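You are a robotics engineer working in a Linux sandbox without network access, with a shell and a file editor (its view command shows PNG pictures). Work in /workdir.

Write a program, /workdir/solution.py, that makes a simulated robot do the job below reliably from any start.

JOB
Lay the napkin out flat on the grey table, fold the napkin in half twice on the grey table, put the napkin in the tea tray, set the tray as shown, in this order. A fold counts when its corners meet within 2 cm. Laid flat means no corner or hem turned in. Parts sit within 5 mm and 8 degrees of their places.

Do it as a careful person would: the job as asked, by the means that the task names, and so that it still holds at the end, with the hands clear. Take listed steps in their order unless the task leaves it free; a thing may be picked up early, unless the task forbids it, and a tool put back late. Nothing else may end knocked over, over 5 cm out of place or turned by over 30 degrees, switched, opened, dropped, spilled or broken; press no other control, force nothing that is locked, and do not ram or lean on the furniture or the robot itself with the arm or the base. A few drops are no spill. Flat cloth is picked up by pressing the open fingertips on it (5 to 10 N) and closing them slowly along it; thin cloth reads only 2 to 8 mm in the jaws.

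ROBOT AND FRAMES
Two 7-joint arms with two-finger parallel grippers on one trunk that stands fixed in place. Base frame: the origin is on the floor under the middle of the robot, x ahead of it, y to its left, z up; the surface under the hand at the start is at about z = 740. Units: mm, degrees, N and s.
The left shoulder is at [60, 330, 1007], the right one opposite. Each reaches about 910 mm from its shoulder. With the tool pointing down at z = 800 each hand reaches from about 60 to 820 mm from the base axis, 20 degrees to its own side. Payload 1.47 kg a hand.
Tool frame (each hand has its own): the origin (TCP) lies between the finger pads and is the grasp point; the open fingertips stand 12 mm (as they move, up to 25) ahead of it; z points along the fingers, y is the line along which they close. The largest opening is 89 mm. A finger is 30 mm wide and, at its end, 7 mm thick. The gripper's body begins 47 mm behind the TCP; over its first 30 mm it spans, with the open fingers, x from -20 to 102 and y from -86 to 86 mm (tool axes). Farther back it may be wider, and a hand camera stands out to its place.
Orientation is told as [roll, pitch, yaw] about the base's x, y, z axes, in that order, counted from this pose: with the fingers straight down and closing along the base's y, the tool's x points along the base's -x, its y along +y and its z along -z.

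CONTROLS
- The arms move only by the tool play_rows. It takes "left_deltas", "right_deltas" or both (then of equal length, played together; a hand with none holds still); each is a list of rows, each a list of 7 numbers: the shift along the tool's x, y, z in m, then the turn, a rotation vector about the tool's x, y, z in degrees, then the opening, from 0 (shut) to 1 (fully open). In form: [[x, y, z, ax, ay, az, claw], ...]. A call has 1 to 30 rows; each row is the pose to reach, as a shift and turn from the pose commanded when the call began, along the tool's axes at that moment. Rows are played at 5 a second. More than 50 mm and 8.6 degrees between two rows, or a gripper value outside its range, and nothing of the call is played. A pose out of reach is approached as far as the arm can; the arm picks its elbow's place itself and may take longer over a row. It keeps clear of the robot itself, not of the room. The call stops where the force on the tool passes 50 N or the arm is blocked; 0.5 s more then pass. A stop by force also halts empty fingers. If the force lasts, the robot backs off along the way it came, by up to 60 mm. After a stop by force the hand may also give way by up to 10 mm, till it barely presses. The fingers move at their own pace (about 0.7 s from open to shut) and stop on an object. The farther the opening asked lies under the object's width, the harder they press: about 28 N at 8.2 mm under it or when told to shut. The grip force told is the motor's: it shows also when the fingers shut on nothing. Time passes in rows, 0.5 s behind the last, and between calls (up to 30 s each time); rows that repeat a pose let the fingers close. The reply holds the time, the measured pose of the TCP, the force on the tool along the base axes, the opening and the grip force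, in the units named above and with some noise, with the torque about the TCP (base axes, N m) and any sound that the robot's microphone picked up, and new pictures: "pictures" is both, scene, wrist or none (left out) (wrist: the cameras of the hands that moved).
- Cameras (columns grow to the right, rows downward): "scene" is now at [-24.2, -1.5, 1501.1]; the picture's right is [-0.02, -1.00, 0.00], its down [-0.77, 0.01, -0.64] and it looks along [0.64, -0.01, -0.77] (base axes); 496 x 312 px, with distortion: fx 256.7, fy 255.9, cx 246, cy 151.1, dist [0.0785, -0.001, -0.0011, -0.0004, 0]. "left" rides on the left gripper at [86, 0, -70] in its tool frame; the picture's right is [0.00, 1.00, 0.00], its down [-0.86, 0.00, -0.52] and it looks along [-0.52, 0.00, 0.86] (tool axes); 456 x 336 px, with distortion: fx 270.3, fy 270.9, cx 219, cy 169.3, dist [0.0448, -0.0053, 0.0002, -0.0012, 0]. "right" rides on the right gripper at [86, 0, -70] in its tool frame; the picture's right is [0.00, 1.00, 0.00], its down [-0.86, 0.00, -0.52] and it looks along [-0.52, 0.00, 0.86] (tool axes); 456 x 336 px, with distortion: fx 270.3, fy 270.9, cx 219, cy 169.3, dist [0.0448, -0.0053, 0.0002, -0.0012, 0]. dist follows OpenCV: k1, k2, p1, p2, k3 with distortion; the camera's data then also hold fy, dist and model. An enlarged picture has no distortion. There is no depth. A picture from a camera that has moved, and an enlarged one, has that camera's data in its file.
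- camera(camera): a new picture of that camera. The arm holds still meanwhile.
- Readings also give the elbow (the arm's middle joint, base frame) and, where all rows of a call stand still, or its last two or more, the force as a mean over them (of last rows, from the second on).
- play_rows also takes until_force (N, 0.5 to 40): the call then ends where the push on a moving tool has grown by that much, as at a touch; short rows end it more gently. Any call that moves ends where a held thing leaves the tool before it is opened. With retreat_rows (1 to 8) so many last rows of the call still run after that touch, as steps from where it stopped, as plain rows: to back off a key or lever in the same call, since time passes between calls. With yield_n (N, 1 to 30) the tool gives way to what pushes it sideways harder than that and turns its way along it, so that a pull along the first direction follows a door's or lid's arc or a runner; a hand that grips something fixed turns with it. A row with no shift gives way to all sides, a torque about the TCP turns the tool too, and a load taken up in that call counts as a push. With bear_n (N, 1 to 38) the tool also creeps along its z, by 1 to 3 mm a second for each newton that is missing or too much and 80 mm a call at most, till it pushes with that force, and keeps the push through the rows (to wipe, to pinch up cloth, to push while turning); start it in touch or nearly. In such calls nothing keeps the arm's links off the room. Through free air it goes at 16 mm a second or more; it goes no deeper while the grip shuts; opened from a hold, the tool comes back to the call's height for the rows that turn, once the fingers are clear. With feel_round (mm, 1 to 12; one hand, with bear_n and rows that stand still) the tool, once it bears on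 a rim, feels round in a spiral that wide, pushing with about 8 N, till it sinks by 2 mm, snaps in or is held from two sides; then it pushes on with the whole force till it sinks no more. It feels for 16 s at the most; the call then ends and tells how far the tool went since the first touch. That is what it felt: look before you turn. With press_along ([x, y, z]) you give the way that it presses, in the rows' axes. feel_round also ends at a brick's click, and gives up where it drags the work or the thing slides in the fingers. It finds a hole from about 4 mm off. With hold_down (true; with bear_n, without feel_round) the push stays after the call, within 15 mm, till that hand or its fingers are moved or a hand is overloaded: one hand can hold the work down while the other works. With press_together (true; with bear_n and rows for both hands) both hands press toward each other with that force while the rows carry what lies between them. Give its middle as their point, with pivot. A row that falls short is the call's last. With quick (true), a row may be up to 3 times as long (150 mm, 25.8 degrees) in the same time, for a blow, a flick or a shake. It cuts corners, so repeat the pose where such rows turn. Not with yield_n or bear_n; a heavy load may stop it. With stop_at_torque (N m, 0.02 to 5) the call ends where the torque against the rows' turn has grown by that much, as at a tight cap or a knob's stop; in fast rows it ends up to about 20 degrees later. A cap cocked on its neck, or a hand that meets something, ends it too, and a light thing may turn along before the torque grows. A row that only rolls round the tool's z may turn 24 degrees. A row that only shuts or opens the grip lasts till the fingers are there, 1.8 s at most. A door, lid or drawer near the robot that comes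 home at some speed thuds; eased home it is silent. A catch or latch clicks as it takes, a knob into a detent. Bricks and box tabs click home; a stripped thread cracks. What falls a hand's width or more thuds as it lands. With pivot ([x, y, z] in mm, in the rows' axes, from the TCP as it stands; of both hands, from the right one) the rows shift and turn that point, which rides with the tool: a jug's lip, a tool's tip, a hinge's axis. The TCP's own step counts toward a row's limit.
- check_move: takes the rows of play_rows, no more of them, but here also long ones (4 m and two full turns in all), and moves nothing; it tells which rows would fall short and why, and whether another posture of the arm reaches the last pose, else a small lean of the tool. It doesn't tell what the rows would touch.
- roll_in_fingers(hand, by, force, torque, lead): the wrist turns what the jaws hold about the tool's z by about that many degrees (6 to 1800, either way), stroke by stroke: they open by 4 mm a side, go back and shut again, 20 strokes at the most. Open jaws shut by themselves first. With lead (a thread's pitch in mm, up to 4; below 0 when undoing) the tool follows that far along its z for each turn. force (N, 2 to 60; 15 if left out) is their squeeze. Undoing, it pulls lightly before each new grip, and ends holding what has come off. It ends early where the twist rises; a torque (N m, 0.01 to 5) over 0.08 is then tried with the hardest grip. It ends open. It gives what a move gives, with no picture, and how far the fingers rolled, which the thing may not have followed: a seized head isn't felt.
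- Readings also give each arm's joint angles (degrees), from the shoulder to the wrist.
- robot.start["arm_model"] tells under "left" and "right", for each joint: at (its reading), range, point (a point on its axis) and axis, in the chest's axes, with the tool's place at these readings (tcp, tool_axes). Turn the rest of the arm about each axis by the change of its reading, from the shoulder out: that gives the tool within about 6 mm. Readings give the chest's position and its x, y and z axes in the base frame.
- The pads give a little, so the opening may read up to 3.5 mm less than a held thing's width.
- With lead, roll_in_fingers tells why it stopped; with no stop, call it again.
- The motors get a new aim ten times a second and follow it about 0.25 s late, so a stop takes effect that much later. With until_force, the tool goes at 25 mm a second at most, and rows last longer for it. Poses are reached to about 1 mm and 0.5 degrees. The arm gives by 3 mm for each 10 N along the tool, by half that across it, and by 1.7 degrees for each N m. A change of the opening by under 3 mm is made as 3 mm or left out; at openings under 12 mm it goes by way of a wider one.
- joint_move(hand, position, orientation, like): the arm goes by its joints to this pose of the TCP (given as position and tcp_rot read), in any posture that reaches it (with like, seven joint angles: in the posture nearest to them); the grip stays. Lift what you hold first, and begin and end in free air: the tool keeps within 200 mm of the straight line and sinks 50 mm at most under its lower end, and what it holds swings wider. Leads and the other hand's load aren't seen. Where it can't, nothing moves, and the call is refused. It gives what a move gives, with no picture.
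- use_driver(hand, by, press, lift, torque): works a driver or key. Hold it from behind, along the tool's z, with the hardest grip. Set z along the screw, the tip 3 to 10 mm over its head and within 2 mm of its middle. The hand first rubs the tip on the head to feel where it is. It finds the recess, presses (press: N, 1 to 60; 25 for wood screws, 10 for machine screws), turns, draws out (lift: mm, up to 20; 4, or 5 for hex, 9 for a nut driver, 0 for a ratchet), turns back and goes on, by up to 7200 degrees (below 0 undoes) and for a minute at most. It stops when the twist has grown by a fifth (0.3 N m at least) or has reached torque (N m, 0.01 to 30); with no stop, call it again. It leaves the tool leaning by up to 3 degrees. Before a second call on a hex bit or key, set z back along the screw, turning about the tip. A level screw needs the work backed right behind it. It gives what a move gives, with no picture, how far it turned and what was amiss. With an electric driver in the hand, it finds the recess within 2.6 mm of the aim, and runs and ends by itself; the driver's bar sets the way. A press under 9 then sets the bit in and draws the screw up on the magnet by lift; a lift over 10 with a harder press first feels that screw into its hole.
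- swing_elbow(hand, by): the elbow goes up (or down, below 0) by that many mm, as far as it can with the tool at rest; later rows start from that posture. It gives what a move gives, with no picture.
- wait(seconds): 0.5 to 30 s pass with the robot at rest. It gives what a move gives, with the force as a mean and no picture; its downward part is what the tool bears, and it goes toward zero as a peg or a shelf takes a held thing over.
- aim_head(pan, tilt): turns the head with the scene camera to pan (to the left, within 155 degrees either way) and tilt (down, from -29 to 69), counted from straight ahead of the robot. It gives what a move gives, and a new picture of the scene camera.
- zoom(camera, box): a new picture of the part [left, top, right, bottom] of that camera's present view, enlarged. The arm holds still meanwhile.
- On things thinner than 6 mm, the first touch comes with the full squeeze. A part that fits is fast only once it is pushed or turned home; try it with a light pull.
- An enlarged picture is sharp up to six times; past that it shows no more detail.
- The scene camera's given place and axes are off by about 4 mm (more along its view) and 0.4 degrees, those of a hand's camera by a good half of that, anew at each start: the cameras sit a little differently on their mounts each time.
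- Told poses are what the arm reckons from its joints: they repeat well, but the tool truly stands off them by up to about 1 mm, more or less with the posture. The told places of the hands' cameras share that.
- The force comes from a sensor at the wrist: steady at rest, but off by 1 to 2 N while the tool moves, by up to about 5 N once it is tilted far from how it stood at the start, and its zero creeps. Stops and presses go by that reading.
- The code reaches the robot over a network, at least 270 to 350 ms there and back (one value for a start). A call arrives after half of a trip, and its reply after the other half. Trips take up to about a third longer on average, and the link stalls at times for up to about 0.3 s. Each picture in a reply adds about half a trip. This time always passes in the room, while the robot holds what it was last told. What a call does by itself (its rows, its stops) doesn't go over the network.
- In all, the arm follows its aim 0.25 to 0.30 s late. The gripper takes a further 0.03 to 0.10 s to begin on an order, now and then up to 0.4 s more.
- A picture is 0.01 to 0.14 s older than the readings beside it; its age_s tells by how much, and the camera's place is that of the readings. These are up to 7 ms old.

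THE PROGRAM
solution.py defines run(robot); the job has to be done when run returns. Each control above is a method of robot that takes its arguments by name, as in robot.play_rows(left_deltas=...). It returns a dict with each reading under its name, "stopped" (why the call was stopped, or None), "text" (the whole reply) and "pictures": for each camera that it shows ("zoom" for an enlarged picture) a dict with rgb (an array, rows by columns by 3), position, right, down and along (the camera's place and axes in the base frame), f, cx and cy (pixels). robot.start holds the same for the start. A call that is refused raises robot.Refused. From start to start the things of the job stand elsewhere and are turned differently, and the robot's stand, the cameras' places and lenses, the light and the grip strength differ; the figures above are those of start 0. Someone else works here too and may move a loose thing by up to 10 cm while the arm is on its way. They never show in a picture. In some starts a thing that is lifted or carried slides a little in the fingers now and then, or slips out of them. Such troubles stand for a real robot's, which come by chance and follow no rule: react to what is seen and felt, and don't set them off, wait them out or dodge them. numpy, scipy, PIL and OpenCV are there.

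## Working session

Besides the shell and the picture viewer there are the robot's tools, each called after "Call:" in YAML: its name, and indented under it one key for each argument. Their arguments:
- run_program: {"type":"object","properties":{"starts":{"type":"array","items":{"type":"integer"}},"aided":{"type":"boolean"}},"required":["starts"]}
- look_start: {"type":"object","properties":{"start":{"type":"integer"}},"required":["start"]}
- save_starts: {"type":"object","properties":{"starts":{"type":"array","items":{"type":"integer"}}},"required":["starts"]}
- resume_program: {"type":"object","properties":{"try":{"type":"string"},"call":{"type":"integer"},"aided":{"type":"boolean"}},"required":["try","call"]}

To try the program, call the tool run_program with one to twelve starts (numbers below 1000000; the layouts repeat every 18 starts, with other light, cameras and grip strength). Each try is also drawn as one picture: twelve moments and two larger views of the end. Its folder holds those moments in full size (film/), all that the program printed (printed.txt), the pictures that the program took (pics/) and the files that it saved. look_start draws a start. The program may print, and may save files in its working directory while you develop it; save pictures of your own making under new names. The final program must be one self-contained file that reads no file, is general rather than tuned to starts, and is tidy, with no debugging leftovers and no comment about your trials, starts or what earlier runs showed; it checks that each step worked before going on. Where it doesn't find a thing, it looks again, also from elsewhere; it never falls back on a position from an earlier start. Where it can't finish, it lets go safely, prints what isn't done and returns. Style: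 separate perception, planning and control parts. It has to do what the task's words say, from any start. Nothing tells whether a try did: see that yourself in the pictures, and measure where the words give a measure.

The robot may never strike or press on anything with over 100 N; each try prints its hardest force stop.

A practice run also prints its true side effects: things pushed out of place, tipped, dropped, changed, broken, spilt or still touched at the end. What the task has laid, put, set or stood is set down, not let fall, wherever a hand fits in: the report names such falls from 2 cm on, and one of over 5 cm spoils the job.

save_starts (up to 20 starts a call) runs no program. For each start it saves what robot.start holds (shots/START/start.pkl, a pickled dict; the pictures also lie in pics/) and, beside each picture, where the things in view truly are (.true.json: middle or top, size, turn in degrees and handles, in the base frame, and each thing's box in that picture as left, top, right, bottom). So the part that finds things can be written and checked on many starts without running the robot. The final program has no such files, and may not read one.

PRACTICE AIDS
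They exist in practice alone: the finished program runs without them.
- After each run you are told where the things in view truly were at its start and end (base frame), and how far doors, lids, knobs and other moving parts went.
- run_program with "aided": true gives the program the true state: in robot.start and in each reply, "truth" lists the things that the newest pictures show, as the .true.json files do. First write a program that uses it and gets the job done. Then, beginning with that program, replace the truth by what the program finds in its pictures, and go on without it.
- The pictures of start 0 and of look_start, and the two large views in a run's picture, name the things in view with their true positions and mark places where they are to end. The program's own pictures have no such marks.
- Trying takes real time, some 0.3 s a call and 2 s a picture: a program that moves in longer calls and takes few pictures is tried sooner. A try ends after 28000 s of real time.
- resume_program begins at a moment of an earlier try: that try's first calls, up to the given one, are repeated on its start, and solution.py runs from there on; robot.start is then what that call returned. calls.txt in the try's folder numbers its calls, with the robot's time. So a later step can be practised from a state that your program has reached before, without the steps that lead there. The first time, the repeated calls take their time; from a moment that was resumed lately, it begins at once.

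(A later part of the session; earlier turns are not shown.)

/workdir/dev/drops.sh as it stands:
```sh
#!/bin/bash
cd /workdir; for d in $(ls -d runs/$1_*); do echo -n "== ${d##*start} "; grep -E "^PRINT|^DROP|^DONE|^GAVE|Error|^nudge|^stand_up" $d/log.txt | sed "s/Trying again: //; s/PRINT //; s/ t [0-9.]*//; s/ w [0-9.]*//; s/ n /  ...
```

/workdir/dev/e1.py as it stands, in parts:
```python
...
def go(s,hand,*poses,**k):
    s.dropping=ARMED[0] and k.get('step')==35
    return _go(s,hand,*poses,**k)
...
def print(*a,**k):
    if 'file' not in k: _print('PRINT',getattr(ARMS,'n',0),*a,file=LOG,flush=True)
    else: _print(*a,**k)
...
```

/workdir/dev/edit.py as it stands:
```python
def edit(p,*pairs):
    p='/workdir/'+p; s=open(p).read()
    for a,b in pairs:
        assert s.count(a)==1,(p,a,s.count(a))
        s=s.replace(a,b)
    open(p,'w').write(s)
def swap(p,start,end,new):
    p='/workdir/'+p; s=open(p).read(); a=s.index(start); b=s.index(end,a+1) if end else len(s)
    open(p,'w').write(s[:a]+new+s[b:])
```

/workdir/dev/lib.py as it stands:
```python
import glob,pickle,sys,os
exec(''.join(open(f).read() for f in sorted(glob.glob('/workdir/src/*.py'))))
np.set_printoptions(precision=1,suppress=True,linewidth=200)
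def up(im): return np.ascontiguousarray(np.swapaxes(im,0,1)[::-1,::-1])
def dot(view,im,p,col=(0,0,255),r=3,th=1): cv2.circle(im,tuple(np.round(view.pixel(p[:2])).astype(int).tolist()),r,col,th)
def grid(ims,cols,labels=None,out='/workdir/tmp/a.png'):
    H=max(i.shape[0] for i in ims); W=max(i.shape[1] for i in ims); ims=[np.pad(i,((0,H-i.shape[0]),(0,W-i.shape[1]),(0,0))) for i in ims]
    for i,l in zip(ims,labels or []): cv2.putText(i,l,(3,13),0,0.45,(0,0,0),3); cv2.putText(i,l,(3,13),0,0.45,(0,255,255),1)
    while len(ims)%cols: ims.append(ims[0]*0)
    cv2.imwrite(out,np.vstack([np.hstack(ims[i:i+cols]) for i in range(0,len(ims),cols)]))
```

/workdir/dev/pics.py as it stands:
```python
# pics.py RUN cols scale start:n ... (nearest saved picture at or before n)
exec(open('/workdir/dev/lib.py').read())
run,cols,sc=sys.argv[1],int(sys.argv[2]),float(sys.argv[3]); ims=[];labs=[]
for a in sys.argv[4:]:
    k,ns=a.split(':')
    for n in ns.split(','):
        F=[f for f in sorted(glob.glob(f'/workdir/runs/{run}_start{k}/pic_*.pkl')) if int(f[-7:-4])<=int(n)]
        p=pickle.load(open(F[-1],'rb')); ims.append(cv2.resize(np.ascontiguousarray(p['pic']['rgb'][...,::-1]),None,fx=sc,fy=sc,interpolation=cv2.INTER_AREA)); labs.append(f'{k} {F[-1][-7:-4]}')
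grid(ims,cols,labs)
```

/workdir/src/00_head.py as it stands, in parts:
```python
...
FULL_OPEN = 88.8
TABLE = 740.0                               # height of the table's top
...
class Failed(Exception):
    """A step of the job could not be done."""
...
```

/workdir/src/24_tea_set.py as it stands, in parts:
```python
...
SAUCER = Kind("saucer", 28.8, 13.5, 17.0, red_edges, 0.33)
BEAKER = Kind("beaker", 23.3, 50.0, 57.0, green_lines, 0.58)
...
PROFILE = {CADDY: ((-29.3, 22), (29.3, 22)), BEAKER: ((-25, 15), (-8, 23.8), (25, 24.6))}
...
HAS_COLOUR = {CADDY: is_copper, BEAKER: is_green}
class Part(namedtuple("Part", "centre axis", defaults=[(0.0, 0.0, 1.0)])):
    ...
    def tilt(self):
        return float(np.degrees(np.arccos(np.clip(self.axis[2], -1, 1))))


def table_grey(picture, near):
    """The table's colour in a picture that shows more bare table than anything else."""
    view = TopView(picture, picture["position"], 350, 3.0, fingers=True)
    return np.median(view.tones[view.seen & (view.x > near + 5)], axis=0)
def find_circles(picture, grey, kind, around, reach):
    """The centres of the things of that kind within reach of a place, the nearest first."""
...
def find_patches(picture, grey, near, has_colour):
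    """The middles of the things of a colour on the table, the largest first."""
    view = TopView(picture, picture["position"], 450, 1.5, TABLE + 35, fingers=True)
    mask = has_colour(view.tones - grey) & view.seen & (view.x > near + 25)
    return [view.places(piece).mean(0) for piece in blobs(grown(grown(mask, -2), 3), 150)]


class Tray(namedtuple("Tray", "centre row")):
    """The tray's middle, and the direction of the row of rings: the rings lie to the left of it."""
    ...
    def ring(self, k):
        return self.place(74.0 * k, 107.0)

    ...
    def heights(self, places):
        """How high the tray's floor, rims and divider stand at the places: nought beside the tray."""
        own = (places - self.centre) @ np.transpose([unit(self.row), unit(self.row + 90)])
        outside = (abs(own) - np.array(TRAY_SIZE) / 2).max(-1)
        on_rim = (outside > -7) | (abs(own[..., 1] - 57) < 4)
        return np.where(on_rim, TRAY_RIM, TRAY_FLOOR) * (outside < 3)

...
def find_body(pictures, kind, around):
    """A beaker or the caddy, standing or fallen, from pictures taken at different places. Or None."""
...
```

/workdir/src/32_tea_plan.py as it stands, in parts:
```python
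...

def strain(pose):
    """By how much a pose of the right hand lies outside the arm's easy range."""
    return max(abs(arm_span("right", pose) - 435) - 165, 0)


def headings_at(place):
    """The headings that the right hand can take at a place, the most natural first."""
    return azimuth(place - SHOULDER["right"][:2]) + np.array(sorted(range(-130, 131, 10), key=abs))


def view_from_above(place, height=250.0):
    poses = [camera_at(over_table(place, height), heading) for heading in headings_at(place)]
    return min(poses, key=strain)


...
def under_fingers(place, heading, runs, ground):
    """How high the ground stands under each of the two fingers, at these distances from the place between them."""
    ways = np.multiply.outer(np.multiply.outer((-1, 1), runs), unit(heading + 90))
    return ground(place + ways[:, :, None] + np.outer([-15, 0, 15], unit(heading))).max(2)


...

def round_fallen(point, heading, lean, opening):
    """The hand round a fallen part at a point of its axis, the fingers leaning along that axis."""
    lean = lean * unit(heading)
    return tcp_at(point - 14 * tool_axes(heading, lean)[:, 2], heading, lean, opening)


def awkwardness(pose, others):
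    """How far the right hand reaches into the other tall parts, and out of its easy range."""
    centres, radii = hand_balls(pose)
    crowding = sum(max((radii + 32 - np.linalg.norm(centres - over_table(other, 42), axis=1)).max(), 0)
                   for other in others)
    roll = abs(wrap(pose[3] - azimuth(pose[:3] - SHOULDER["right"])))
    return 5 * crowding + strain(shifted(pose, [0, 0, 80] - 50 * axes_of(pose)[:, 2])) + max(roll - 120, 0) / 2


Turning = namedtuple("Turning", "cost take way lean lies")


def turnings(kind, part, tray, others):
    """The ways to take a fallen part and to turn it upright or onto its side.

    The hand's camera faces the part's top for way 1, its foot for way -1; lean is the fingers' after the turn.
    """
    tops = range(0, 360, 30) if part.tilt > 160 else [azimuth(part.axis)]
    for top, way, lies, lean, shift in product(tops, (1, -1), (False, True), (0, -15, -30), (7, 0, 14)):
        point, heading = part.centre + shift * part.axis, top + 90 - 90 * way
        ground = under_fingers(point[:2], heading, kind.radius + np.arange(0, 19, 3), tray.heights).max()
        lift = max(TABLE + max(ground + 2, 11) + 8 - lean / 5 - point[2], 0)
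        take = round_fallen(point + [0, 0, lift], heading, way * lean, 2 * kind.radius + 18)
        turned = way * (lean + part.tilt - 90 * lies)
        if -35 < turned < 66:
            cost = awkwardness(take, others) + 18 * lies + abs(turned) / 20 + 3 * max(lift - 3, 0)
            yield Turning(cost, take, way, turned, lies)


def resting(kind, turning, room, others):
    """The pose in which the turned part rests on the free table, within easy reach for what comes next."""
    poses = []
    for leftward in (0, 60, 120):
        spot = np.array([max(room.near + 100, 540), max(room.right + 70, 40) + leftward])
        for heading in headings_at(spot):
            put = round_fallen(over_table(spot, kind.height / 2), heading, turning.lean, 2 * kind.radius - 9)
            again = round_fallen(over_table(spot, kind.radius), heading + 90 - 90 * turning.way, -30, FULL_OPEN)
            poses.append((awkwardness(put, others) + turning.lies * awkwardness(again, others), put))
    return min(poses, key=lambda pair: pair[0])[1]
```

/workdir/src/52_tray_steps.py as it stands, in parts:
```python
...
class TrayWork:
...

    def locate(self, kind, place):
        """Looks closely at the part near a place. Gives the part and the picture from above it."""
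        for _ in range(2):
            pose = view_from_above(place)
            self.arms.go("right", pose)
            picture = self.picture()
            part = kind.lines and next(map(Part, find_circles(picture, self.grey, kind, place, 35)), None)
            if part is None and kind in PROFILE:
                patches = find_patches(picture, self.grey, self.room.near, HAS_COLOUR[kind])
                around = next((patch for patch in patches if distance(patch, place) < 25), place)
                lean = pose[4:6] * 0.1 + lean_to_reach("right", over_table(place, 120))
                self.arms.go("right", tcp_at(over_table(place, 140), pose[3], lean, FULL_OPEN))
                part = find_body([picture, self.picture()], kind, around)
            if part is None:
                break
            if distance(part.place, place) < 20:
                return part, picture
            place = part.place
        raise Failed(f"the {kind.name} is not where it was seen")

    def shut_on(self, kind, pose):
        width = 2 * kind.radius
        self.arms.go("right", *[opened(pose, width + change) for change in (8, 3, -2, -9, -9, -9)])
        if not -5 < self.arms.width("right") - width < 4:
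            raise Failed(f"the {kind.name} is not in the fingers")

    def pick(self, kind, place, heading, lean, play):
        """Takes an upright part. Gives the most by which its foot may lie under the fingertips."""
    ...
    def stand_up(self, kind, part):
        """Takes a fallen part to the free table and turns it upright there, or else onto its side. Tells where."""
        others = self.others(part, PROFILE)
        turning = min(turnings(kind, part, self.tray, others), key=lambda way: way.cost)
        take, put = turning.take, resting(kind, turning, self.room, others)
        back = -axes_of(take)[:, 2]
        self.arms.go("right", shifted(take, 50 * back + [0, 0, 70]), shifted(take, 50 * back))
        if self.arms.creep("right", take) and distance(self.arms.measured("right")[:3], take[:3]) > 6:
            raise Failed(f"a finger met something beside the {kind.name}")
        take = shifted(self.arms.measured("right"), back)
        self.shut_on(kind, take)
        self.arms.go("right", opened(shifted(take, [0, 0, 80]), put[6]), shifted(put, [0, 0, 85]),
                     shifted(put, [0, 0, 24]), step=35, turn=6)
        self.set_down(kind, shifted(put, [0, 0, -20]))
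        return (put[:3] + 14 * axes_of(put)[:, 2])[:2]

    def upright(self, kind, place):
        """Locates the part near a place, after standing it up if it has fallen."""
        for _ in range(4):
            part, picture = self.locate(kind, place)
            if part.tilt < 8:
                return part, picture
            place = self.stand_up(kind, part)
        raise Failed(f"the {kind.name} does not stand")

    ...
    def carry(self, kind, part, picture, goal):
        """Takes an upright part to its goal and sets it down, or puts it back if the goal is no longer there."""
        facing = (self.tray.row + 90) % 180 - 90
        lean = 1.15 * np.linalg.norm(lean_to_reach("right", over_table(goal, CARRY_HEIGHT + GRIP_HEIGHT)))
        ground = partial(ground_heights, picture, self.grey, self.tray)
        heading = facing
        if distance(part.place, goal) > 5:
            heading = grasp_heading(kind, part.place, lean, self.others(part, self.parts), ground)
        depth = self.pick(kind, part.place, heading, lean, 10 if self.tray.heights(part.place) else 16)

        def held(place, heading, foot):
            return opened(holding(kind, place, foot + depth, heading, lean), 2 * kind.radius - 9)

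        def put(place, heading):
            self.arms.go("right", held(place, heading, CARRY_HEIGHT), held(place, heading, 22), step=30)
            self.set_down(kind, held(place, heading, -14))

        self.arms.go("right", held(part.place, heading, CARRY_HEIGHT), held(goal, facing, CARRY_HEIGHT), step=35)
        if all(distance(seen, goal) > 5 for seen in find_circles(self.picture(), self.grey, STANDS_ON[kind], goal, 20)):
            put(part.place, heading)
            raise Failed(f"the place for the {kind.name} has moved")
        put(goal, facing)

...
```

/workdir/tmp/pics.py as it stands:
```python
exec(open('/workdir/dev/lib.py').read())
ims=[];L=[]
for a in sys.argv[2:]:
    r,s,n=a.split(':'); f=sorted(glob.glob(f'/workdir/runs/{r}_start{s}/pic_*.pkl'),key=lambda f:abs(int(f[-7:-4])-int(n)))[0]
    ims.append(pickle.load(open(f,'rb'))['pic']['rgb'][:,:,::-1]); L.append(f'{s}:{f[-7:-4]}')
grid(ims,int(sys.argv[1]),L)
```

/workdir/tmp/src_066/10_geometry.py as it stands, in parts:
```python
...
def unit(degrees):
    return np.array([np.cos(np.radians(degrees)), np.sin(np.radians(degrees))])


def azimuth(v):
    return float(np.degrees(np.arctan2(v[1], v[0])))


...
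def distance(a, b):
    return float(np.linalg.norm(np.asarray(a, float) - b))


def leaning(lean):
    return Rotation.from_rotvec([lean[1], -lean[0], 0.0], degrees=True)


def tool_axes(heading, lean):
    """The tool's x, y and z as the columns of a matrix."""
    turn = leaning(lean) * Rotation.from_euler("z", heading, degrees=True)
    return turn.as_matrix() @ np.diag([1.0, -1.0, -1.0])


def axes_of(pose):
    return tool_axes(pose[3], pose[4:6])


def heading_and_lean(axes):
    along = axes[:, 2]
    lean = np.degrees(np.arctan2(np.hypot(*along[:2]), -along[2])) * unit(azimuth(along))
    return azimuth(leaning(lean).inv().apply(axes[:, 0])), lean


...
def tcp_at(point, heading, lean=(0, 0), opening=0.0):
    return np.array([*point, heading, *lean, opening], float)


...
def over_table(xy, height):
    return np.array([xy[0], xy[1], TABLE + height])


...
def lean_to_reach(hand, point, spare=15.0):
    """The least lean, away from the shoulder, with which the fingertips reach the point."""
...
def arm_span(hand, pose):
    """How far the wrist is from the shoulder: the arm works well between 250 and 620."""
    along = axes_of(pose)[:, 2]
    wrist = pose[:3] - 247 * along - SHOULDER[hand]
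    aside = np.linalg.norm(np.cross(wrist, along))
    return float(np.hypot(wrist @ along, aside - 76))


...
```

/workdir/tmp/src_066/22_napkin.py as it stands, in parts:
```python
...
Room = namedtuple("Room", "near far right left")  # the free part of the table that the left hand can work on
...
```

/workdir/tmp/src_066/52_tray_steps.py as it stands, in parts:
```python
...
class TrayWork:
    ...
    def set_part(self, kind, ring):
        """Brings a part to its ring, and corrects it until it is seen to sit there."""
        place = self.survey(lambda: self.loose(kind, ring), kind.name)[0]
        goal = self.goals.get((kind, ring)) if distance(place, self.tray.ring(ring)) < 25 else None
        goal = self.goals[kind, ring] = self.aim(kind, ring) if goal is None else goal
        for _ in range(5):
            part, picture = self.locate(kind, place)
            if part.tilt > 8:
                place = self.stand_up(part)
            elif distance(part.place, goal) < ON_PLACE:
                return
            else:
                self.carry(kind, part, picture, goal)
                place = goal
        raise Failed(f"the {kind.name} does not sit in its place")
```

```bash
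cd /workdir; sed -n '/DROP 73/,$p' runs/068_start211/log.txt | grep -E "STATE|locate|PRINT|pick|DROP" | sed "s/ t [0-9.]*//; s/ w [0-9.]*//; s/[][(),']//g; s/  */ /g; s/Trying again://" | cut -c1-120 | tr '\n' ';'; python3 dev/pics.py 068 4 0.8 211:99,130,155,198,267,269,283,110
```

```text
DROP 73;PRINT 74  injected.;STATE 77 s 624 -140 752 0 b 625 -180 779 23 s 768 -158 752 0 b 499 -433 765 0 c 502 -327 779 0;locate n 83 beaker 624.9 -173.8 0;locate n 87 saucer 767.7 -158.2 0;locate n 91 saucer 622.9 -140.5 0;locate n 99 beaker 624.8 -173.7 0;PRINT 102  a finger met something beside the beaker.;STATE 105 s 624 -139 752 0 b 625 -179 779 14 s 768 -158 752 0 b 499 -433 765 0 c 502 -327 779 0;locate n 109 beaker 624. -175. 0;locate n 113 saucer 767.8 -158.1 0;locate n 117 saucer 622.8 -139.5 0;locate n 123 beaker 624.1 -175.2 0;pick n 126 beaker 31.6;PRINT 134  the place for the beaker has moved.;STATE 137 s 623 -130 752 0 b 624 -170 779 17 s 767 -151 752 0 b 499 -433 765 0 c 502 -327 779 0;locate n 141 beaker 623.5 -165.5 0;locate n 145 saucer 766.7 -151.3 0;locate n 149 saucer 622.2 -130.4 0;locate n 155 beaker 623.1 -165.4 0;PRINT 158  a finger met something beside the beaker.;STATE 161 s 623 -129 752 0 b 624 -170 780 12 s 767 -151 752 0 b 499 -433 765 0 c 502 -327 779 0;locate n 165 beaker 623. -165.8 0;locate n 169 saucer 766.5 -150.7 0;locate n 173 saucer 621.9 -130.1 0;locate n 179 beaker 622.9 -165.9 0;pick n 182 beaker 31.7;locate n 190 beaker 767.5 -142.2 0;pick n 193 beaker 29.7;PRINT 202  the place for the beaker has moved.;STATE 205 s 622 -123 752 0 b 764 -142 779 0 s 766 -143 752 0 b 499 -433 765 0 c 502 -327 779 0;locate n 209 beaker 763. -141.8 0;locate n 213 saucer 620.7 -123.6 0;locate n 217 beaker 762.7 -141.9 0;pick n 220 beaker 31.3;locate n 228 beaker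 764.9 -145.4 0;locate n 234 beaker 497.4 -433.3 0;pick n 237 beaker 32.1;locate n 245 beaker 619. -124. 0;locate n 253 caddy 499.7 -326.1 778.7 2;pick n 256 caddy 31.2;DROP 258;PRINT 259  injected.;STATE 262 s 622 -123 752 0 b 766 -145 779 0 s 765 -144 752 0 b 620 -122 779 0 c 657 -158 781 27;locate n 268 caddy 655.7 -157.5 781.3 27;PRINT 271  a finger met something beside the caddy.;STATE 274 s 622 -123 752 0 b 766 -145 779 0 s 765 -144 752 0 b 620 -122 779 0 c 657 -158 781 27;locate n 280 caddy 655.5 -157.5 781.1 27;
```

View /workdir/tmp/a.png

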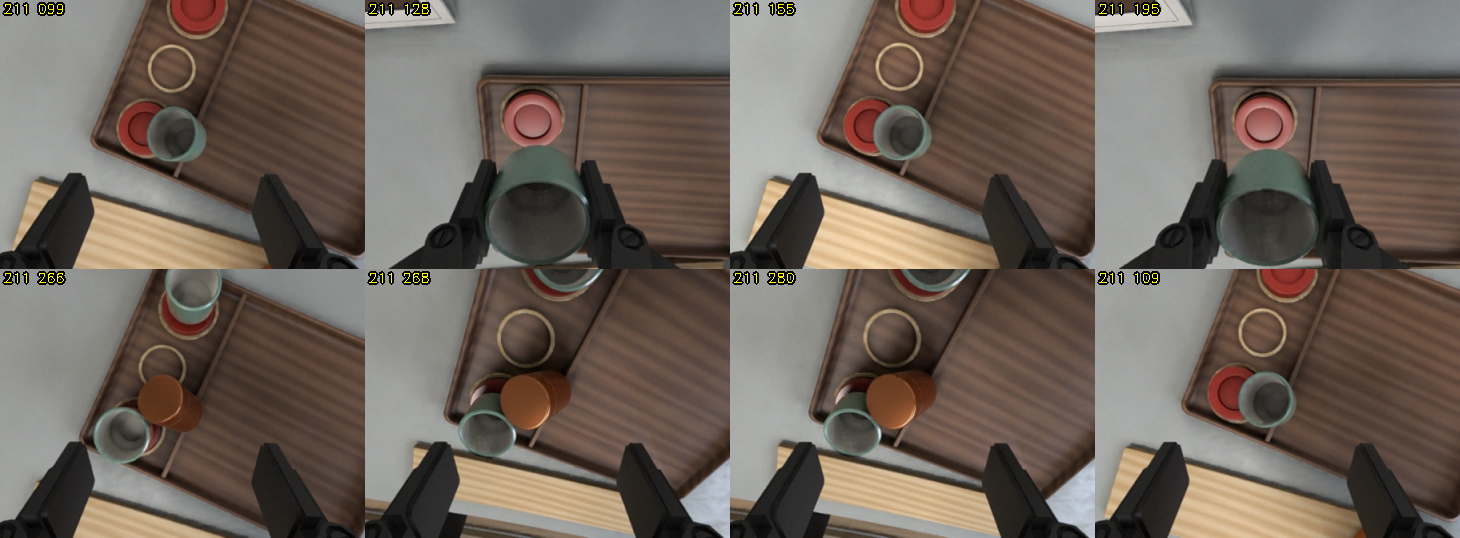

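```bash
cd /workdir; cat > tmp/ed.py <<'E'
exec(open('/workdir/dev/edit.py').read())
P='src/32_tea_plan.py'
swap(P,'def round_fallen','def awkwardness','''def round_fallen(point, heading, lean, opening):
    """The hand round a fallen part, at a point of its axis."""
    return tcp_at(point - FALLEN_GRIP * tool_axes(heading, lean)[:, 2], heading, lean, opening)


''')
swap(P,'Turning = ',None,'''def turnings(kind, part, tray, others):
    """The ways to take a fallen part and to turn it upright, or else onto its side.

    Each is a pose of the hand relative to the part: rolled round its axis and pitched away from its top.
    """
    top = azimuth(part.axis)
    tumble = leaning(-part.tilt * unit(top)).as_matrix()
    for roll, pitch, shift in product(range(0, 360, 15), range(-120, 151, 15), (7, 0, 14)):
        axes = tumble @ tool_axes(top + roll, pitch * unit(top + roll))
        if axes[2, 2] > -0.83:
            continue
        point, (heading, lean) = part.centre + shift * part.axis, heading_and_lean(axes)
        ground = under_fingers(point[:2], heading, kind.radius + np.arange(0, 19, 3), tray.heights).max()
        lowest = point[2] - abs(axes[2]) @ [15, kind.radius + 16, 8]
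        lift = max(TABLE + max(ground + 2, 11) - lowest, 0)
        take = round_fallen(point + [0, 0, lift], heading, lean, 2 * kind.radius + 18)
        side = 0 if -35 < pitch < 65 else np.sign(pitch)
        turned = pitch - 90 * side
        cost = awkwardness(take, others) + 18 * abs(side) + 3 * max(lift - 3, 0) + 10 * abs(axes[2, 1])
        yield Turning(cost + abs(turned) / 20, take, turned, side)


def resting(kind, turning, room, others):
    """The pose in which the turned part rests on the free table, within easy reach for what comes next."""
    poses = []
    for leftward in (0, 60, 120):
        spot = np.array([max(room.near + 100, 540), max(room.right + 70, 40) + leftward])
        for heading in headings_at(spot):
            put = round_fallen(over_table(spot, kind.height / 2), heading, turning.lean * unit(heading),
                               2 * kind.radius - 9)
            top = heading + 90 - 90 * turning.side
            again = round_fallen(over_table(spot, kind.radius), top, -30 * unit(top), FULL_OPEN)
            poses.append((awkwardness(put, others) + abs(turning.side) * awkwardness(again, others), put))
    return min(poses, key=lambda pair: pair[0])[1]


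''')
edit(P,('''def strain(pose):''','''FALLEN_GRIP = 14.0  # how far the TCP stays behind a fallen part's axis

# The pose in which a fallen part is taken, and how it is rested: the fingers' lean along the heading, and
# whether the part stands (0) or lies with its top towards the heading (1) or away from it (-1).
Turning = namedtuple("Turning", "cost take lean side")


def strain(pose):'''))
P='src/52_tray_steps.py'
edit(P,('(put[:3] + 14 * axes_of','(put[:3] + FALLEN_GRIP * axes_of'),
('''        depth = self.pick(kind, part.place, heading, lean, 10 if self.tray.heights(part.place) else 16)
''','''        play = 10 if kind is SAUCER and self.tray.heights(part.place) else 16
        depth = self.pick(kind, part.place, heading, lean, play)
'''))
swap(P,'    def locate','    def shut_on','''    def astray(self, place):
        """Whether a beaker is on the tray, but not on a saucer's ring."""
        return self.tray.heights(place) > 0 and min(distance(place, self.tray.ring(k)) for k in (-1, 1)) > 10

    def outline(self, kind, place, picture):
        """Takes a second picture of a part, from aslant, and finds how it stands or lies."""
        pose = view_from_above(place)
        lean = pose[4:6] * 0.1 + lean_to_reach("right", over_table(place, 120))
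        self.arms.go("right", tcp_at(over_table(place, 140), pose[3], lean, FULL_OPEN))
        patches = find_patches(picture, self.grey, self.room.near, HAS_COLOUR[kind])
        return find_body([picture, self.picture()], kind, next((p for p in patches if distance(p, place) < 25), place))

    def locate(self, kind, place):
        """Looks closely at the part near a place. Gives the part and the picture from above it."""
        for _ in range(2):
            self.arms.go("right", view_from_above(place))
            picture = self.picture()
            part = kind.lines and next(map(Part, find_circles(picture, self.grey, kind, place, 35)), None)
            if kind in PROFILE and (part is None or self.astray(part.place)):
                body = self.outline(kind, place, picture)
                part = body if part is None or (body and not body.stands) else part
            if part is None:
                break
            if distance(part.place, place) < 20:
                return part, picture
            place = part.place
        raise Failed(f"the {kind.name} is not where it was seen")

''')
edit(P,('if part.tilt < 8:','if part.stands:'))
edit('src/24_tea_set.py',('''self.axis[2], -1, 1))))
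''','''self.axis[2], -1, 1))))

    @property
    def stands(self):
        return self.tilt < 8
'''))
E
python3 tmp/ed.py; cat > tmp/v5.py <<'E'
exec(open('/workdir/dev/lib.py').read())
import time
for near,right in ((260,-77),(460,0)):
    room=Room(near,near+385,right,500); tray=Tray(np.array([near+280,right-200]),0)
    for tilt,az,z,oth in ((89,0,29,0),(89,90,29,0),(89,180,29,0),(89,-90,29,0),(64,170,28,0),(180,30,30,0),(120,-100,35,0),(27,120,41,1),(27,120,41,0)):
        ax=np.r_[np.sin(np.radians(tilt))*unit(az),np.cos(np.radians(tilt))]
        part=Part(over_table([near+250,right-180],z),ax); out=[]; others=[part.place+[-37,36]]*oth
        for stage in range(3):
            t0=time.time(); T=min(turnings(BEAKER,part,tray,others),key=lambda t:t.cost); take=T.take; put=resting(BEAKER,T,room,others)
            R=axes_of(put)@axes_of(take).T; ax=R@part.axis; spot=(put[:3]+14*axes_of(put)[:,2]); spot[2]=764.5
            part=Part(spot,ax)
            out.append(f"take c{T.cost:.0f} h{take[3]:.0f} l{take[4:6].round()} s{arm_span('right',take):.0f} put h{put[3]:.0f} l{put[4:6]@unit(put[3]):.0f} s{arm_span('right',put):.0f} -> {part.tilt:.0f}")
            if part.tilt<8: break
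        print(near,tilt,az,' | '.join(out))
print(time.time()-t0)
E
python3 tmp/v5.py
```

```text
260 89 0 take c9 h-0 l[-29.   0.] s529 put h38 l60 s385 -> 0
260 89 90 take c3 h90 l[ -0. -29.] s421 put h38 l60 s385 -> 0
260 89 180 take c18 h-0 l[-1.  0.] s378 put h-22 l0 s530 -> 90 | take c3 h158 l[ 28. -11.] s476 put h38 l60 s385 -> 0
260 89 -90 take c3 h-90 l[-0. 29.] s378 put h38 l60 s385 -> 0
260 64 170 take c18 h-10 l[-26.   5.] s491 put h-22 l0 s530 -> 90 | take c3 h158 l[ 28. -11.] s476 put h38 l60 s385 -> 0
260 180 30 take c21 h-75 l[-8. 29.] s412 put h-42 l60 s543 -> 90 | take c3 h-42 l[-22.  20.] s570 put h38 l60 s385 -> 0
260 120 -100 take c18 h-100 l[ 5. 30.] s355 put h-42 l0 s530 -> 90 | take c3 h-42 l[-22.  20.] s570 put h38 l60 s385 -> 0
260 27 120 take c0 h120 l[ 13. -23.] s352 put h38 l0 s530 -> 0
260 27 120 take c0 h120 l[ 13. -23.] s352 put h38 l0 s530 -> 0
460 89 0 take c19 h0 l[16.  0.] s531 put h-51 l15 s568 -> 90 | take c3 h-51 l[-19.  23.] s579 put h39 l60 s416 -> 0
460 89 90 take c14 h86 l[ 14. -29.] s583 put h39 l60 s416 -> 0
460 89 180 take c19 h-0 l[14.  0.] s525 put h-21 l15 s534 -> 90 | take c3 h159 l[ 28. -11.] s509 put h39 l60 s416 -> 0
460 89 -90 take c3 h-90 l[-0. 29.] s574 put h39 l60 s416 -> 0
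460 64 170 take c20 h-10 l[ 4. -1.] s569 put h-21 l30 s512 -> 90 | take c3 h159 l[ 28. -11.] s509 put h39 l60 s416 -> 0
460 180 30 take c21 h-90 l[ 0. 30.] s575 put h119 l60 s575 -> 90 | take c18 h119 l[-0.  0.] s566 put h-51 l0 s565 -> 90 | take c3 h-51 l[-19.  23.] s579 put h39 l60 s416 -> 0
460 120 -100 take c18 h-100 l[ 5. 30.] s551 put h-51 l0 s565 -> 90 | take c3 h-51 l[-19.  23.] s579 put h39 l60 s416 -> 0
460 27 120 take c0 h120 l[ 13. -23.] s566 put h39 l0 s565 -> 0
460 27 120 take c0 h120 l[ 13. -23.] s566 put h39 l0 s565 -> 0
0.13094472885131836
```

```bash
cd /workdir; sed -i 's/max(ground + 2, 11) - lowest/max(ground + 2, 8) - lowest/' src/32_tea_plan.py; python3 - <<'E'
exec(open('/workdir/dev/edit.py').read())
edit('src/52_tray_steps.py',('''        for _ in range(4):
            part, picture = self.locate(kind, place)''','''        for _ in range(5):
            part, picture = self.locate(kind, place)'''))
E
bash dev/mk.sh
```

```text
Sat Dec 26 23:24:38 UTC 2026
```

Call:
run_program:
  starts: [211,214,215,216,217,218,219,220,221,222,224,229]
  aided: true

```text
start 211: the program ran to its end; ended at 454 s after 226 calls; force stops 0; side effects: none; picture: runs/069_start211/film.png
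truly, at the start (base frame, mm): napkin middle [653.0, 408.0, 758.0], its own corners [[547.0, 418.0, 741.0], [652.0, 494.0, 745.0], [792.0, 414.0, 741.0], [610.0, 330.0, 741.0]], 35% lying open; grey table top [750.0, -35.0, 740.0], turned 90.0 degrees; tea tray top [678.0, -306.0, 745.0], turned -97.0 degrees; tea tray middle [684.0, -256.0, 749.0], turned -97.0 degrees; red saucer middle [492.0, -70.0, 756.0], turned -90.0 degrees; green tea beaker middle [492.0, -218.0, 774.0], turned -90.0 degrees; red saucer middle [492.0, -146.0, 756.0], turned -90.0 degrees; green tea beaker middle [499.0, -433.0, 765.0], turned -7.0 degrees; copper tea caddy middle [501.0, -327.0, 779.0], turned 18.0 degrees; cup board middle [492.0, -210.0, 744.0], turned -90.0 degrees
truly, at the end (base frame, mm): napkin middle [653.0, 408.0, 758.0], its own corners [[547.0, 418.0, 741.0], [652.0, 494.0, 745.0], [792.0, 414.0, 741.0], [610.0, 330.0, 741.0]], 35% lying open; grey table top [750.0, -35.0, 740.0], turned 90.0 degrees; tea tray top [678.0, -306.0, 745.0], turned -97.0 degrees; tea tray middle [684.0, -256.0, 749.0], turned -97.0 degrees; red saucer middle [624.0, -139.0, 752.0], turned 171.0 degrees; green tea beaker middle [623.0, -139.0, 779.0], turned 173.0 degrees; red saucer middle [771.0, -158.0, 752.0], turned 142.0 degrees; green tea beaker middle [773.0, -158.0, 779.0], turned 33.0 degrees; copper tea caddy middle [720.0, -158.0, 771.0], turned 167.0 degrees; cup board middle [492.0, -210.0, 744.0], turned -90.0 degrees

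start 214: the program ran to its end; ended at 461 s after 227 calls; force stops 0; side effects: none; picture: runs/069_start214/film.png
truly, at the start (base frame, mm): napkin middle [506.0, 260.0, 761.0], its own corners [[472.0, 281.0, 744.0], [554.0, 331.0, 760.0], [616.0, 215.0, 742.0], [450.0, 187.0, 741.0]], 30% lying open; grey table top [650.0, -185.0, 740.0], turned 90.0 degrees; tea tray top [605.0, -416.0, 745.0], turned -85.0 degrees; tea tray middle [601.0, -366.0, 749.0], turned -85.0 degrees; red saucer middle [462.0, -110.0, 747.0], turned 64.0 degrees; green tea beaker middle [392.0, -368.0, 774.0], turned -90.0 degrees; red saucer middle [392.0, -296.0, 756.0], turned -90.0 degrees; green tea beaker middle [392.0, -436.0, 774.0], turned -90.0 degrees; copper tea caddy middle [419.0, -591.0, 762.0], turned -7.0 degrees; cup board middle [392.0, -360.0, 744.0], turned -90.0 degrees
truly, at the end (base frame, mm): napkin middle [506.0, 260.0, 761.0], its own corners [[472.0, 281.0, 744.0], [554.0, 331.0, 760.0], [616.0, 215.0, 742.0], [450.0, 187.0, 741.0]], 30% lying open; grey table top [650.0, -185.0, 740.0], turned 90.0 degrees; tea tray top [605.0, -416.0, 745.0], turned -86.0 degrees; tea tray middle [601.0, -366.0, 749.0], turned -86.0 degrees; red saucer middle [667.0, -253.0, 752.0], turned 40.0 degrees; green tea beaker middle [668.0, -254.0, 779.0], turned 90.0 degrees; red saucer middle [519.0, -264.0, 752.0], turned 178.0 degrees; green tea beaker middle [519.0, -265.0, 779.0], turned -68.0 degrees; copper tea caddy middle [593.0, -260.0, 775.0], turned -166.0 degrees; cup board middle [392.0, -360.0, 744.0], turned -90.0 degrees

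start 215: the program ran to its end; ended at 410 s after 215 calls; force stops 0; side effects: none; picture: runs/069_start215/film.png
truly, at the start (base frame, mm): napkin middle [499.0, 337.0, 754.0], its own corners [[441.0, 355.0, 741.0], [552.0, 410.0, 742.0], [627.0, 275.0, 741.0], [452.0, 267.0, 749.0]], 38% lying open; grey table top [600.0, -135.0, 740.0], turned 90.0 degrees; tea tray top [562.0, -386.0, 745.0], turned -89.0 degrees; tea tray middle [562.0, -336.0, 749.0], turned -89.0 degrees; red saucer middle [348.0, -123.0, 753.0], turned -103.0 degrees; green tea beaker middle [342.0, -318.0, 774.0], turned -90.0 degrees; red saucer middle [342.0, -246.0, 756.0], turned -90.0 degrees; green tea beaker middle [342.0, -386.0, 774.0], turned -90.0 degrees; copper tea caddy middle [367.0, -539.0, 762.0], turned 5.0 degrees; cup board middle [342.0, -310.0, 744.0], turned -90.0 degrees; tea tray leaflet middle [813.0, -79.0, 873.0], turned -86.0 degrees
truly, at the end (base frame, mm): napkin middle [499.0, 337.0, 754.0], its own corners [[441.0, 355.0, 741.0], [552.0, 410.0, 742.0], [627.0, 275.0, 741.0], [452.0, 267.0, 749.0]], 38% lying open; grey table top [600.0, -135.0, 740.0], turned 90.0 degrees; tea tray top [562.0, -386.0, 745.0], turned -89.0 degrees; tea tray middle [562.0, -336.0, 749.0], turned -89.0 degrees; red saucer middle [487.0, -228.0, 752.0], turned -140.0 degrees; green tea beaker middle [634.0, -227.0, 779.0], turned -152.0 degrees; red saucer middle [633.0, -226.0, 752.0], turned -176.0 degrees; green tea beaker middle [487.0, -227.0, 779.0], turned -28.0 degrees; copper tea caddy middle [559.0, -228.0, 775.0], turned -3.0 degrees; cup board middle [340.0, -309.0, 744.0], turned -89.0 degrees

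start 216: the program ran to its end; ended at 471 s after 222 calls; force stops 0; side effects: none; picture: runs/069_start216/film.png
truly, at the start (base frame, mm): napkin middle [649.0, 396.0, 759.0], its own corners [[604.0, 395.0, 742.0], [635.0, 484.0, 752.0], [712.0, 349.0, 785.0], [630.0, 299.0, 741.0]], 28% lying open; grey table top [750.0, -35.0, 740.0], turned 90.0 degrees; tea tray top [669.0, -277.0, 745.0], turned -94.0 degrees; tea tray middle [672.0, -228.0, 749.0], turned -94.0 degrees; red saucer middle [492.0, -37.0, 756.0], turned -118.0 degrees; green tea beaker middle [492.0, -218.0, 774.0], turned -90.0 degrees; red saucer middle [492.0, -146.0, 756.0], turned -90.0 degrees; green tea beaker middle [492.0, -286.0, 774.0], turned -90.0 degrees; copper tea caddy middle [492.0, -354.0, 779.0], turned -90.0 degrees; cup board middle [492.0, -210.0, 744.0], turned -90.0 degrees
truly, at the end (base frame, mm): napkin middle [649.0, 396.0, 759.0], its own corners [[604.0, 395.0, 742.0], [635.0, 484.0, 752.0], [712.0, 349.0, 785.0], [630.0, 299.0, 741.0]], 28% lying open; grey table top [750.0, -35.0, 740.0], turned 90.0 degrees; tea tray top [670.0, -278.0, 745.0], turned -94.0 degrees; tea tray middle [674.0, -228.0, 749.0], turned -94.0 degrees; red saucer middle [607.0, -115.0, 752.0], turned 67.0 degrees; green tea beaker middle [754.0, -126.0, 779.0], turned -158.0 degrees; red saucer middle [753.0, -126.0, 752.0], turned 173.0 degrees; green tea beaker middle [607.0, -115.0, 779.0], turned 174.0 degrees; copper tea caddy middle [682.0, -121.0, 775.0], turned -9.0 degrees; cup board middle [493.0, -210.0, 744.0], turned -90.0 degrees

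start 217: the program ran to its end; ended at 498 s after 257 calls; force stops 0; side effects: none; picture: runs/069_start217/film.png
truly, at the start (base frame, mm): napkin middle [562.0, 254.0, 758.0], its own corners [[488.0, 256.0, 741.0], [553.0, 337.0, 747.0], [694.0, 296.0, 741.0], [535.0, 155.0, 741.0]], 33% lying open; grey table top [700.0, -185.0, 740.0], turned 90.0 degrees; tea tray top [642.0, -423.0, 745.0], turned -92.0 degrees; tea tray middle [644.0, -373.0, 749.0], turned -92.0 degrees; red saucer middle [444.0, -207.0, 756.0], turned -89.0 degrees; green tea beaker middle [446.0, -354.0, 774.0], turned -89.0 degrees; red saucer middle [445.0, -282.0, 756.0], turned -89.0 degrees; green tea beaker middle [447.0, -422.0, 774.0], turned -89.0 degrees; copper tea caddy middle [456.0, -545.0, 774.0], turned 178.0 degrees; cup board middle [446.0, -346.0, 744.0], turned -89.0 degrees
truly, at the end (base frame, mm): napkin middle [562.0, 254.0, 758.0], its own corners [[488.0, 256.0, 741.0], [553.0, 337.0, 747.0], [694.0, 296.0, 741.0], [535.0, 155.0, 741.0]], 33% lying open; grey table top [700.0, -185.0, 740.0], turned 90.0 degrees; tea tray top [643.0, -423.0, 745.0], turned -92.0 degrees; tea tray middle [645.0, -373.0, 749.0], turned -92.0 degrees; red saucer middle [576.0, -263.0, 752.0], turned 166.0 degrees; green tea beaker middle [724.0, -271.0, 779.0], turned -28.0 degrees; red saucer middle [723.0, -270.0, 752.0], turned -177.0 degrees; green tea beaker middle [576.0, -264.0, 779.0], turned 161.0 degrees; copper tea caddy middle [651.0, -266.0, 775.0], turned 168.0 degrees; cup board middle [446.0, -347.0, 744.0], turned -89.0 degrees

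start 218: the program ran to its end; ended at 440 s after 220 calls; force stops 0; side effects: none; picture: runs/069_start218/film.png
truly, at the start (base frame, mm): napkin middle [491.0, 306.0, 759.0], its own corners [[437.0, 329.0, 741.0], [508.0, 400.0, 746.0], [609.0, 294.0, 745.0], [447.0, 232.0, 743.0]], 34% lying open; grey table top [650.0, -185.0, 740.0], turned 90.0 degrees; tea tray top [599.0, -429.0, 745.0], turned -93.0 degrees; tea tray middle [602.0, -379.0, 749.0], turned -93.0 degrees; red saucer middle [407.0, -182.0, 755.0], turned -28.0 degrees; green tea beaker middle [392.0, -368.0, 774.0], turned -90.0 degrees; red saucer middle [392.0, -296.0, 756.0], turned -90.0 degrees; green tea beaker middle [401.0, -592.0, 765.0], turned -126.0 degrees; copper tea caddy middle [392.0, -504.0, 779.0], turned -90.0 degrees; cup board middle [392.0, -360.0, 744.0], turned -90.0 degrees
truly, at the end (base frame, mm): napkin middle [491.0, 306.0, 759.0], its own corners [[437.0, 329.0, 741.0], [508.0, 400.0, 746.0], [609.0, 294.0, 745.0], [447.0, 232.0, 743.0]], 34% lying open; grey table top [650.0, -185.0, 740.0], turned 90.0 degrees; tea tray top [599.0, -429.0, 745.0], turned -93.0 degrees; tea tray middle [602.0, -379.0, 749.0], turned -93.0 degrees; red saucer middle [681.0, -276.0, 752.0], turned -100.0 degrees; green tea beaker middle [682.0, -275.0, 779.0], turned -87.0 degrees; red saucer middle [534.0, -266.0, 752.0], turned -102.0 degrees; green tea beaker middle [534.0, -265.0, 779.0], turned -145.0 degrees; copper tea caddy middle [608.0, -271.0, 775.0], turned 44.0 degrees; cup board middle [391.0, -360.0, 744.0], turned -89.0 degrees

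start 219: the program ran to its end; ended at 476 s after 244 calls; force stops 0; side effects: none; picture: runs/069_start219/film.png
truly, at the start (base frame, mm): napkin middle [423.0, 373.0, 759.0], its own corners [[384.0, 388.0, 741.0], [456.0, 447.0, 746.0], [547.0, 358.0, 755.0], [359.0, 281.0, 741.0]], 33% lying open; grey table top [600.0, -85.0, 740.0], turned 90.0 degrees; tea tray top [528.0, -315.0, 745.0], turned -90.0 degrees; tea tray middle [528.0, -265.0, 749.0], turned -90.0 degrees; red saucer middle [530.0, -32.0, 747.0], turned -64.0 degrees; green tea beaker middle [342.0, -268.0, 774.0], turned -90.0 degrees; red saucer middle [342.0, -196.0, 756.0], turned -90.0 degrees; green tea beaker middle [360.0, -370.0, 774.0], turned 72.0 degrees; copper tea caddy middle [386.0, -475.0, 770.0], turned 126.0 degrees; cup board middle [342.0, -260.0, 744.0], turned -90.0 degrees; tea tray leaflet middle [793.0, 39.0, 873.0], turned -94.0 degrees
truly, at the end (base frame, mm): napkin middle [423.0, 373.0, 759.0], its own corners [[384.0, 388.0, 741.0], [456.0, 447.0, 746.0], [547.0, 358.0, 755.0], [359.0, 281.0, 741.0]], 33% lying open; grey table top [600.0, -85.0, 740.0], turned 90.0 degrees; tea tray top [528.0, -315.0, 745.0], turned -90.0 degrees; tea tray middle [528.0, -265.0, 749.0], turned -90.0 degrees; red saucer middle [602.0, -158.0, 752.0], turned -158.0 degrees; green tea beaker middle [601.0, -157.0, 779.0], turned -57.0 degrees; red saucer middle [454.0, -156.0, 752.0], turned -174.0 degrees; green tea beaker middle [454.0, -156.0, 779.0], turned 51.0 degrees; copper tea caddy middle [527.0, -157.0, 775.0], turned 167.0 degrees; cup board middle [342.0, -260.0, 744.0], turned -90.0 degrees

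start 220: the program ran to its end; ended at 416 s after 226 calls; force stops 0; side effects: none; picture: runs/069_start220/film.png
truly, at the start (base frame, mm): napkin middle [588.0, 355.0, 759.0], its own corners [[508.0, 356.0, 741.0], [582.0, 435.0, 751.0], [721.0, 398.0, 741.0], [540.0, 274.0, 742.0]], 32% lying open; grey table top [700.0, -85.0, 740.0], turned 90.0 degrees; tea tray top [625.0, -358.0, 745.0], turned -88.0 degrees; tea tray middle [624.0, -308.0, 749.0], turned -88.0 degrees; red saucer middle [458.0, -86.0, 756.0], turned -73.0 degrees; green tea beaker middle [442.0, -268.0, 774.0], turned -90.0 degrees; red saucer middle [442.0, -196.0, 756.0], turned -90.0 degrees; green tea beaker middle [442.0, -336.0, 774.0], turned -90.0 degrees; copper tea caddy middle [442.0, -404.0, 779.0], turned -90.0 degrees; cup board middle [442.0, -260.0, 744.0], turned -90.0 degrees
truly, at the end (base frame, mm): napkin middle [588.0, 355.0, 759.0], its own corners [[508.0, 356.0, 741.0], [582.0, 435.0, 751.0], [721.0, 398.0, 741.0], [540.0, 274.0, 742.0]], 32% lying open; grey table top [700.0, -85.0, 740.0], turned 90.0 degrees; tea tray top [625.0, -358.0, 745.0], turned -88.0 degrees; tea tray middle [624.0, -308.0, 749.0], turned -88.0 degrees; red saucer middle [547.0, -204.0, 752.0], turned -77.0 degrees; green tea beaker middle [694.0, -199.0, 779.0], turned -146.0 degrees; red saucer middle [694.0, -199.0, 752.0], turned 174.0 degrees; green tea beaker middle [547.0, -204.0, 779.0], turned -120.0 degrees; copper tea caddy middle [621.0, -201.0, 775.0], turned -88.0 degrees; cup board middle [438.0, -262.0, 744.0], turned -89.0 degrees

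start 221: the program ran to its end; ended at 468 s after 241 calls; force stops 0; side effects: none; picture: runs/069_start221/film.png
truly, at the start (base frame, mm): napkin middle [630.0, 164.0, 759.0], its own corners [[588.0, 214.0, 750.0], [688.0, 228.0, 746.0], [744.0, 111.0, 741.0], [573.0, 102.0, 743.0]], 33% lying open; grey table top [750.0, -235.0, 740.0], turned 90.0 degrees; tea tray top [684.0, -475.0, 745.0], turned -91.0 degrees; tea tray middle [685.0, -425.0, 749.0], turned -91.0 degrees; red saucer middle [502.0, -143.0, 747.0], turned -31.0 degrees; green tea beaker middle [492.0, -418.0, 774.0], turned -90.0 degrees; red saucer middle [492.0, -346.0, 756.0], turned -90.0 degrees; green tea beaker middle [503.0, -503.0, 774.0], turned -147.0 degrees; copper tea caddy middle [510.0, -636.0, 770.0], turned 136.0 degrees; cup board middle [492.0, -410.0, 744.0], turned -90.0 degrees
truly, at the end (base frame, mm): napkin middle [630.0, 164.0, 759.0], its own corners [[588.0, 214.0, 750.0], [688.0, 228.0, 746.0], [744.0, 111.0, 741.0], [573.0, 102.0, 743.0]], 33% lying open; grey table top [750.0, -235.0, 740.0], turned 90.0 degrees; tea tray top [684.0, -475.0, 745.0], turned -91.0 degrees; tea tray middle [685.0, -425.0, 749.0], turned -91.0 degrees; red saucer middle [614.0, -317.0, 752.0], turned -55.0 degrees; green tea beaker middle [615.0, -317.0, 779.0], turned -175.0 degrees; red saucer middle [761.0, -318.0, 752.0], turned 37.0 degrees; green tea beaker middle [762.0, -319.0, 779.0], turned -130.0 degrees; copper tea caddy middle [685.0, -317.0, 775.0], turned -172.0 degrees; cup board middle [492.0, -410.0, 744.0], turned -90.0 degrees

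start 222: the program ran to its end; ended at 436 s after 216 calls; force stops 0; side effects: none; picture: runs/069_start222/film.png
truly, at the start (base frame, mm): napkin middle [536.0, 261.0, 757.0], its own corners [[479.0, 323.0, 750.0], [558.0, 343.0, 752.0], [664.0, 244.0, 741.0], [463.0, 182.0, 741.0]], 34% lying open; grey table top [650.0, -185.0, 740.0], turned 90.0 degrees; tea tray top [582.0, -462.0, 745.0], turned -85.0 degrees; tea tray middle [578.0, -412.0, 749.0], turned -85.0 degrees; red saucer middle [392.0, -220.0, 756.0], turned -90.0 degrees; green tea beaker middle [392.0, -368.0, 774.0], turned -90.0 degrees; red saucer middle [392.0, -296.0, 756.0], turned -90.0 degrees; green tea beaker middle [392.0, -436.0, 774.0], turned -90.0 degrees; copper tea caddy middle [395.0, -589.0, 770.0], turned 39.0 degrees; cup board middle [392.0, -360.0, 744.0], turned -90.0 degrees
truly, at the end (base frame, mm): napkin middle [536.0, 261.0, 757.0], its own corners [[479.0, 323.0, 750.0], [558.0, 343.0, 752.0], [664.0, 244.0, 741.0], [463.0, 182.0, 741.0]], 34% lying open; grey table top [650.0, -185.0, 740.0], turned 90.0 degrees; tea tray top [582.0, -462.0, 745.0], turned -85.0 degrees; tea tray middle [578.0, -413.0, 749.0], turned -85.0 degrees; red saucer middle [495.0, -312.0, 752.0], turned -173.0 degrees; green tea beaker middle [496.0, -311.0, 779.0], turned 71.0 degrees; red saucer middle [641.0, -300.0, 752.0], turned -91.0 degrees; green tea beaker middle [640.0, -300.0, 779.0], turned -67.0 degrees; copper tea caddy middle [570.0, -306.0, 775.0], turned 48.0 degrees; cup board middle [392.0, -360.0, 744.0], turned -90.0 degrees

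start 224: the program ran to its end; ended at 365 s after 186 calls; force stops 0; side effects: none; picture: runs/069_start224/film.png
truly, at the start (base frame, mm): napkin middle [606.0, 389.0, 758.0], its own corners [[557.0, 414.0, 741.0], [623.0, 482.0, 755.0], [736.0, 383.0, 741.0], [553.0, 331.0, 741.0]], 33% lying open; grey table top [800.0, -85.0, 740.0], turned 90.0 degrees; tea tray top [740.0, -330.0, 745.0], turned -95.0 degrees; tea tray middle [744.0, -280.0, 749.0], turned -95.0 degrees; red saucer middle [606.0, -27.0, 747.0], turned 66.0 degrees; green tea beaker middle [542.0, -281.0, 774.0], turned -89.0 degrees; red saucer middle [542.0, -209.0, 756.0], turned -89.0 degrees; green tea beaker middle [543.0, -349.0, 774.0], turned -89.0 degrees; copper tea caddy middle [557.0, -503.0, 762.0], turned -177.0 degrees; cup board middle [542.0, -273.0, 744.0], turned -89.0 degrees
truly, at the end (base frame, mm): napkin middle [606.0, 389.0, 758.0], its own corners [[557.0, 414.0, 741.0], [623.0, 482.0, 755.0], [736.0, 383.0, 741.0], [553.0, 331.0, 741.0]], 33% lying open; grey table top [800.0, -85.0, 740.0], turned 90.0 degrees; tea tray top [738.0, -330.0, 745.0], turned -94.0 degrees; tea tray middle [741.0, -281.0, 749.0], turned -94.0 degrees; red saucer middle [821.0, -178.0, 752.0], turned 33.0 degrees; green tea beaker middle [543.0, -281.0, 774.0], turned -89.0 degrees; red saucer middle [620.0, -180.0, 759.0], turned -135.0 degrees; green tea beaker middle [543.0, -349.0, 774.0], turned -89.0 degrees; copper tea caddy middle [557.0, -503.0, 762.0], turned -177.0 degrees; cup board middle [543.0, -273.0, 744.0], turned -89.0 degrees

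start 229: the program ran to its end; ended at 469 s after 256 calls; force stops 0; side effects: none; picture: runs/069_start229/film.png
truly, at the start (base frame, mm): napkin middle [653.0, 408.0, 758.0], its own corners [[547.0, 418.0, 741.0], [652.0, 494.0, 745.0], [792.0, 414.0, 741.0], [610.0, 330.0, 741.0]], 35% lying open; grey table top [750.0, -35.0, 740.0], turned 90.0 degrees; tea tray top [678.0, -306.0, 745.0], turned -97.0 degrees; tea tray middle [684.0, -256.0, 749.0], turned -97.0 degrees; red saucer middle [492.0, -70.0, 756.0], turned -90.0 degrees; green tea beaker middle [492.0, -218.0, 774.0], turned -90.0 degrees; red saucer middle [492.0, -146.0, 756.0], turned -90.0 degrees; green tea beaker middle [499.0, -433.0, 765.0], turned -7.0 degrees; copper tea caddy middle [501.0, -327.0, 779.0], turned 18.0 degrees; cup board middle [492.0, -210.0, 744.0], turned -90.0 degrees
truly, at the end (base frame, mm): napkin middle [653.0, 408.0, 758.0], its own corners [[547.0, 418.0, 741.0], [652.0, 494.0, 745.0], [792.0, 414.0, 741.0], [610.0, 330.0, 741.0]], 35% lying open; grey table top [750.0, -35.0, 740.0], turned 90.0 degrees; tea tray top [678.0, -306.0, 745.0], turned -97.0 degrees; tea tray middle [684.0, -256.0, 749.0], turned -97.0 degrees; red saucer middle [625.0, -140.0, 752.0], turned 170.0 degrees; green tea beaker middle [768.0, -158.0, 779.0], turned -132.0 degrees; red saucer middle [768.0, -157.0, 752.0], turned 170.0 degrees; green tea beaker middle [543.0, -293.0, 770.0], turned 21.0 degrees; copper tea caddy middle [497.0, -327.0, 779.0], turned 19.0 degrees; cup board middle [493.0, -210.0, 744.0], turned -90.0 degrees
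```

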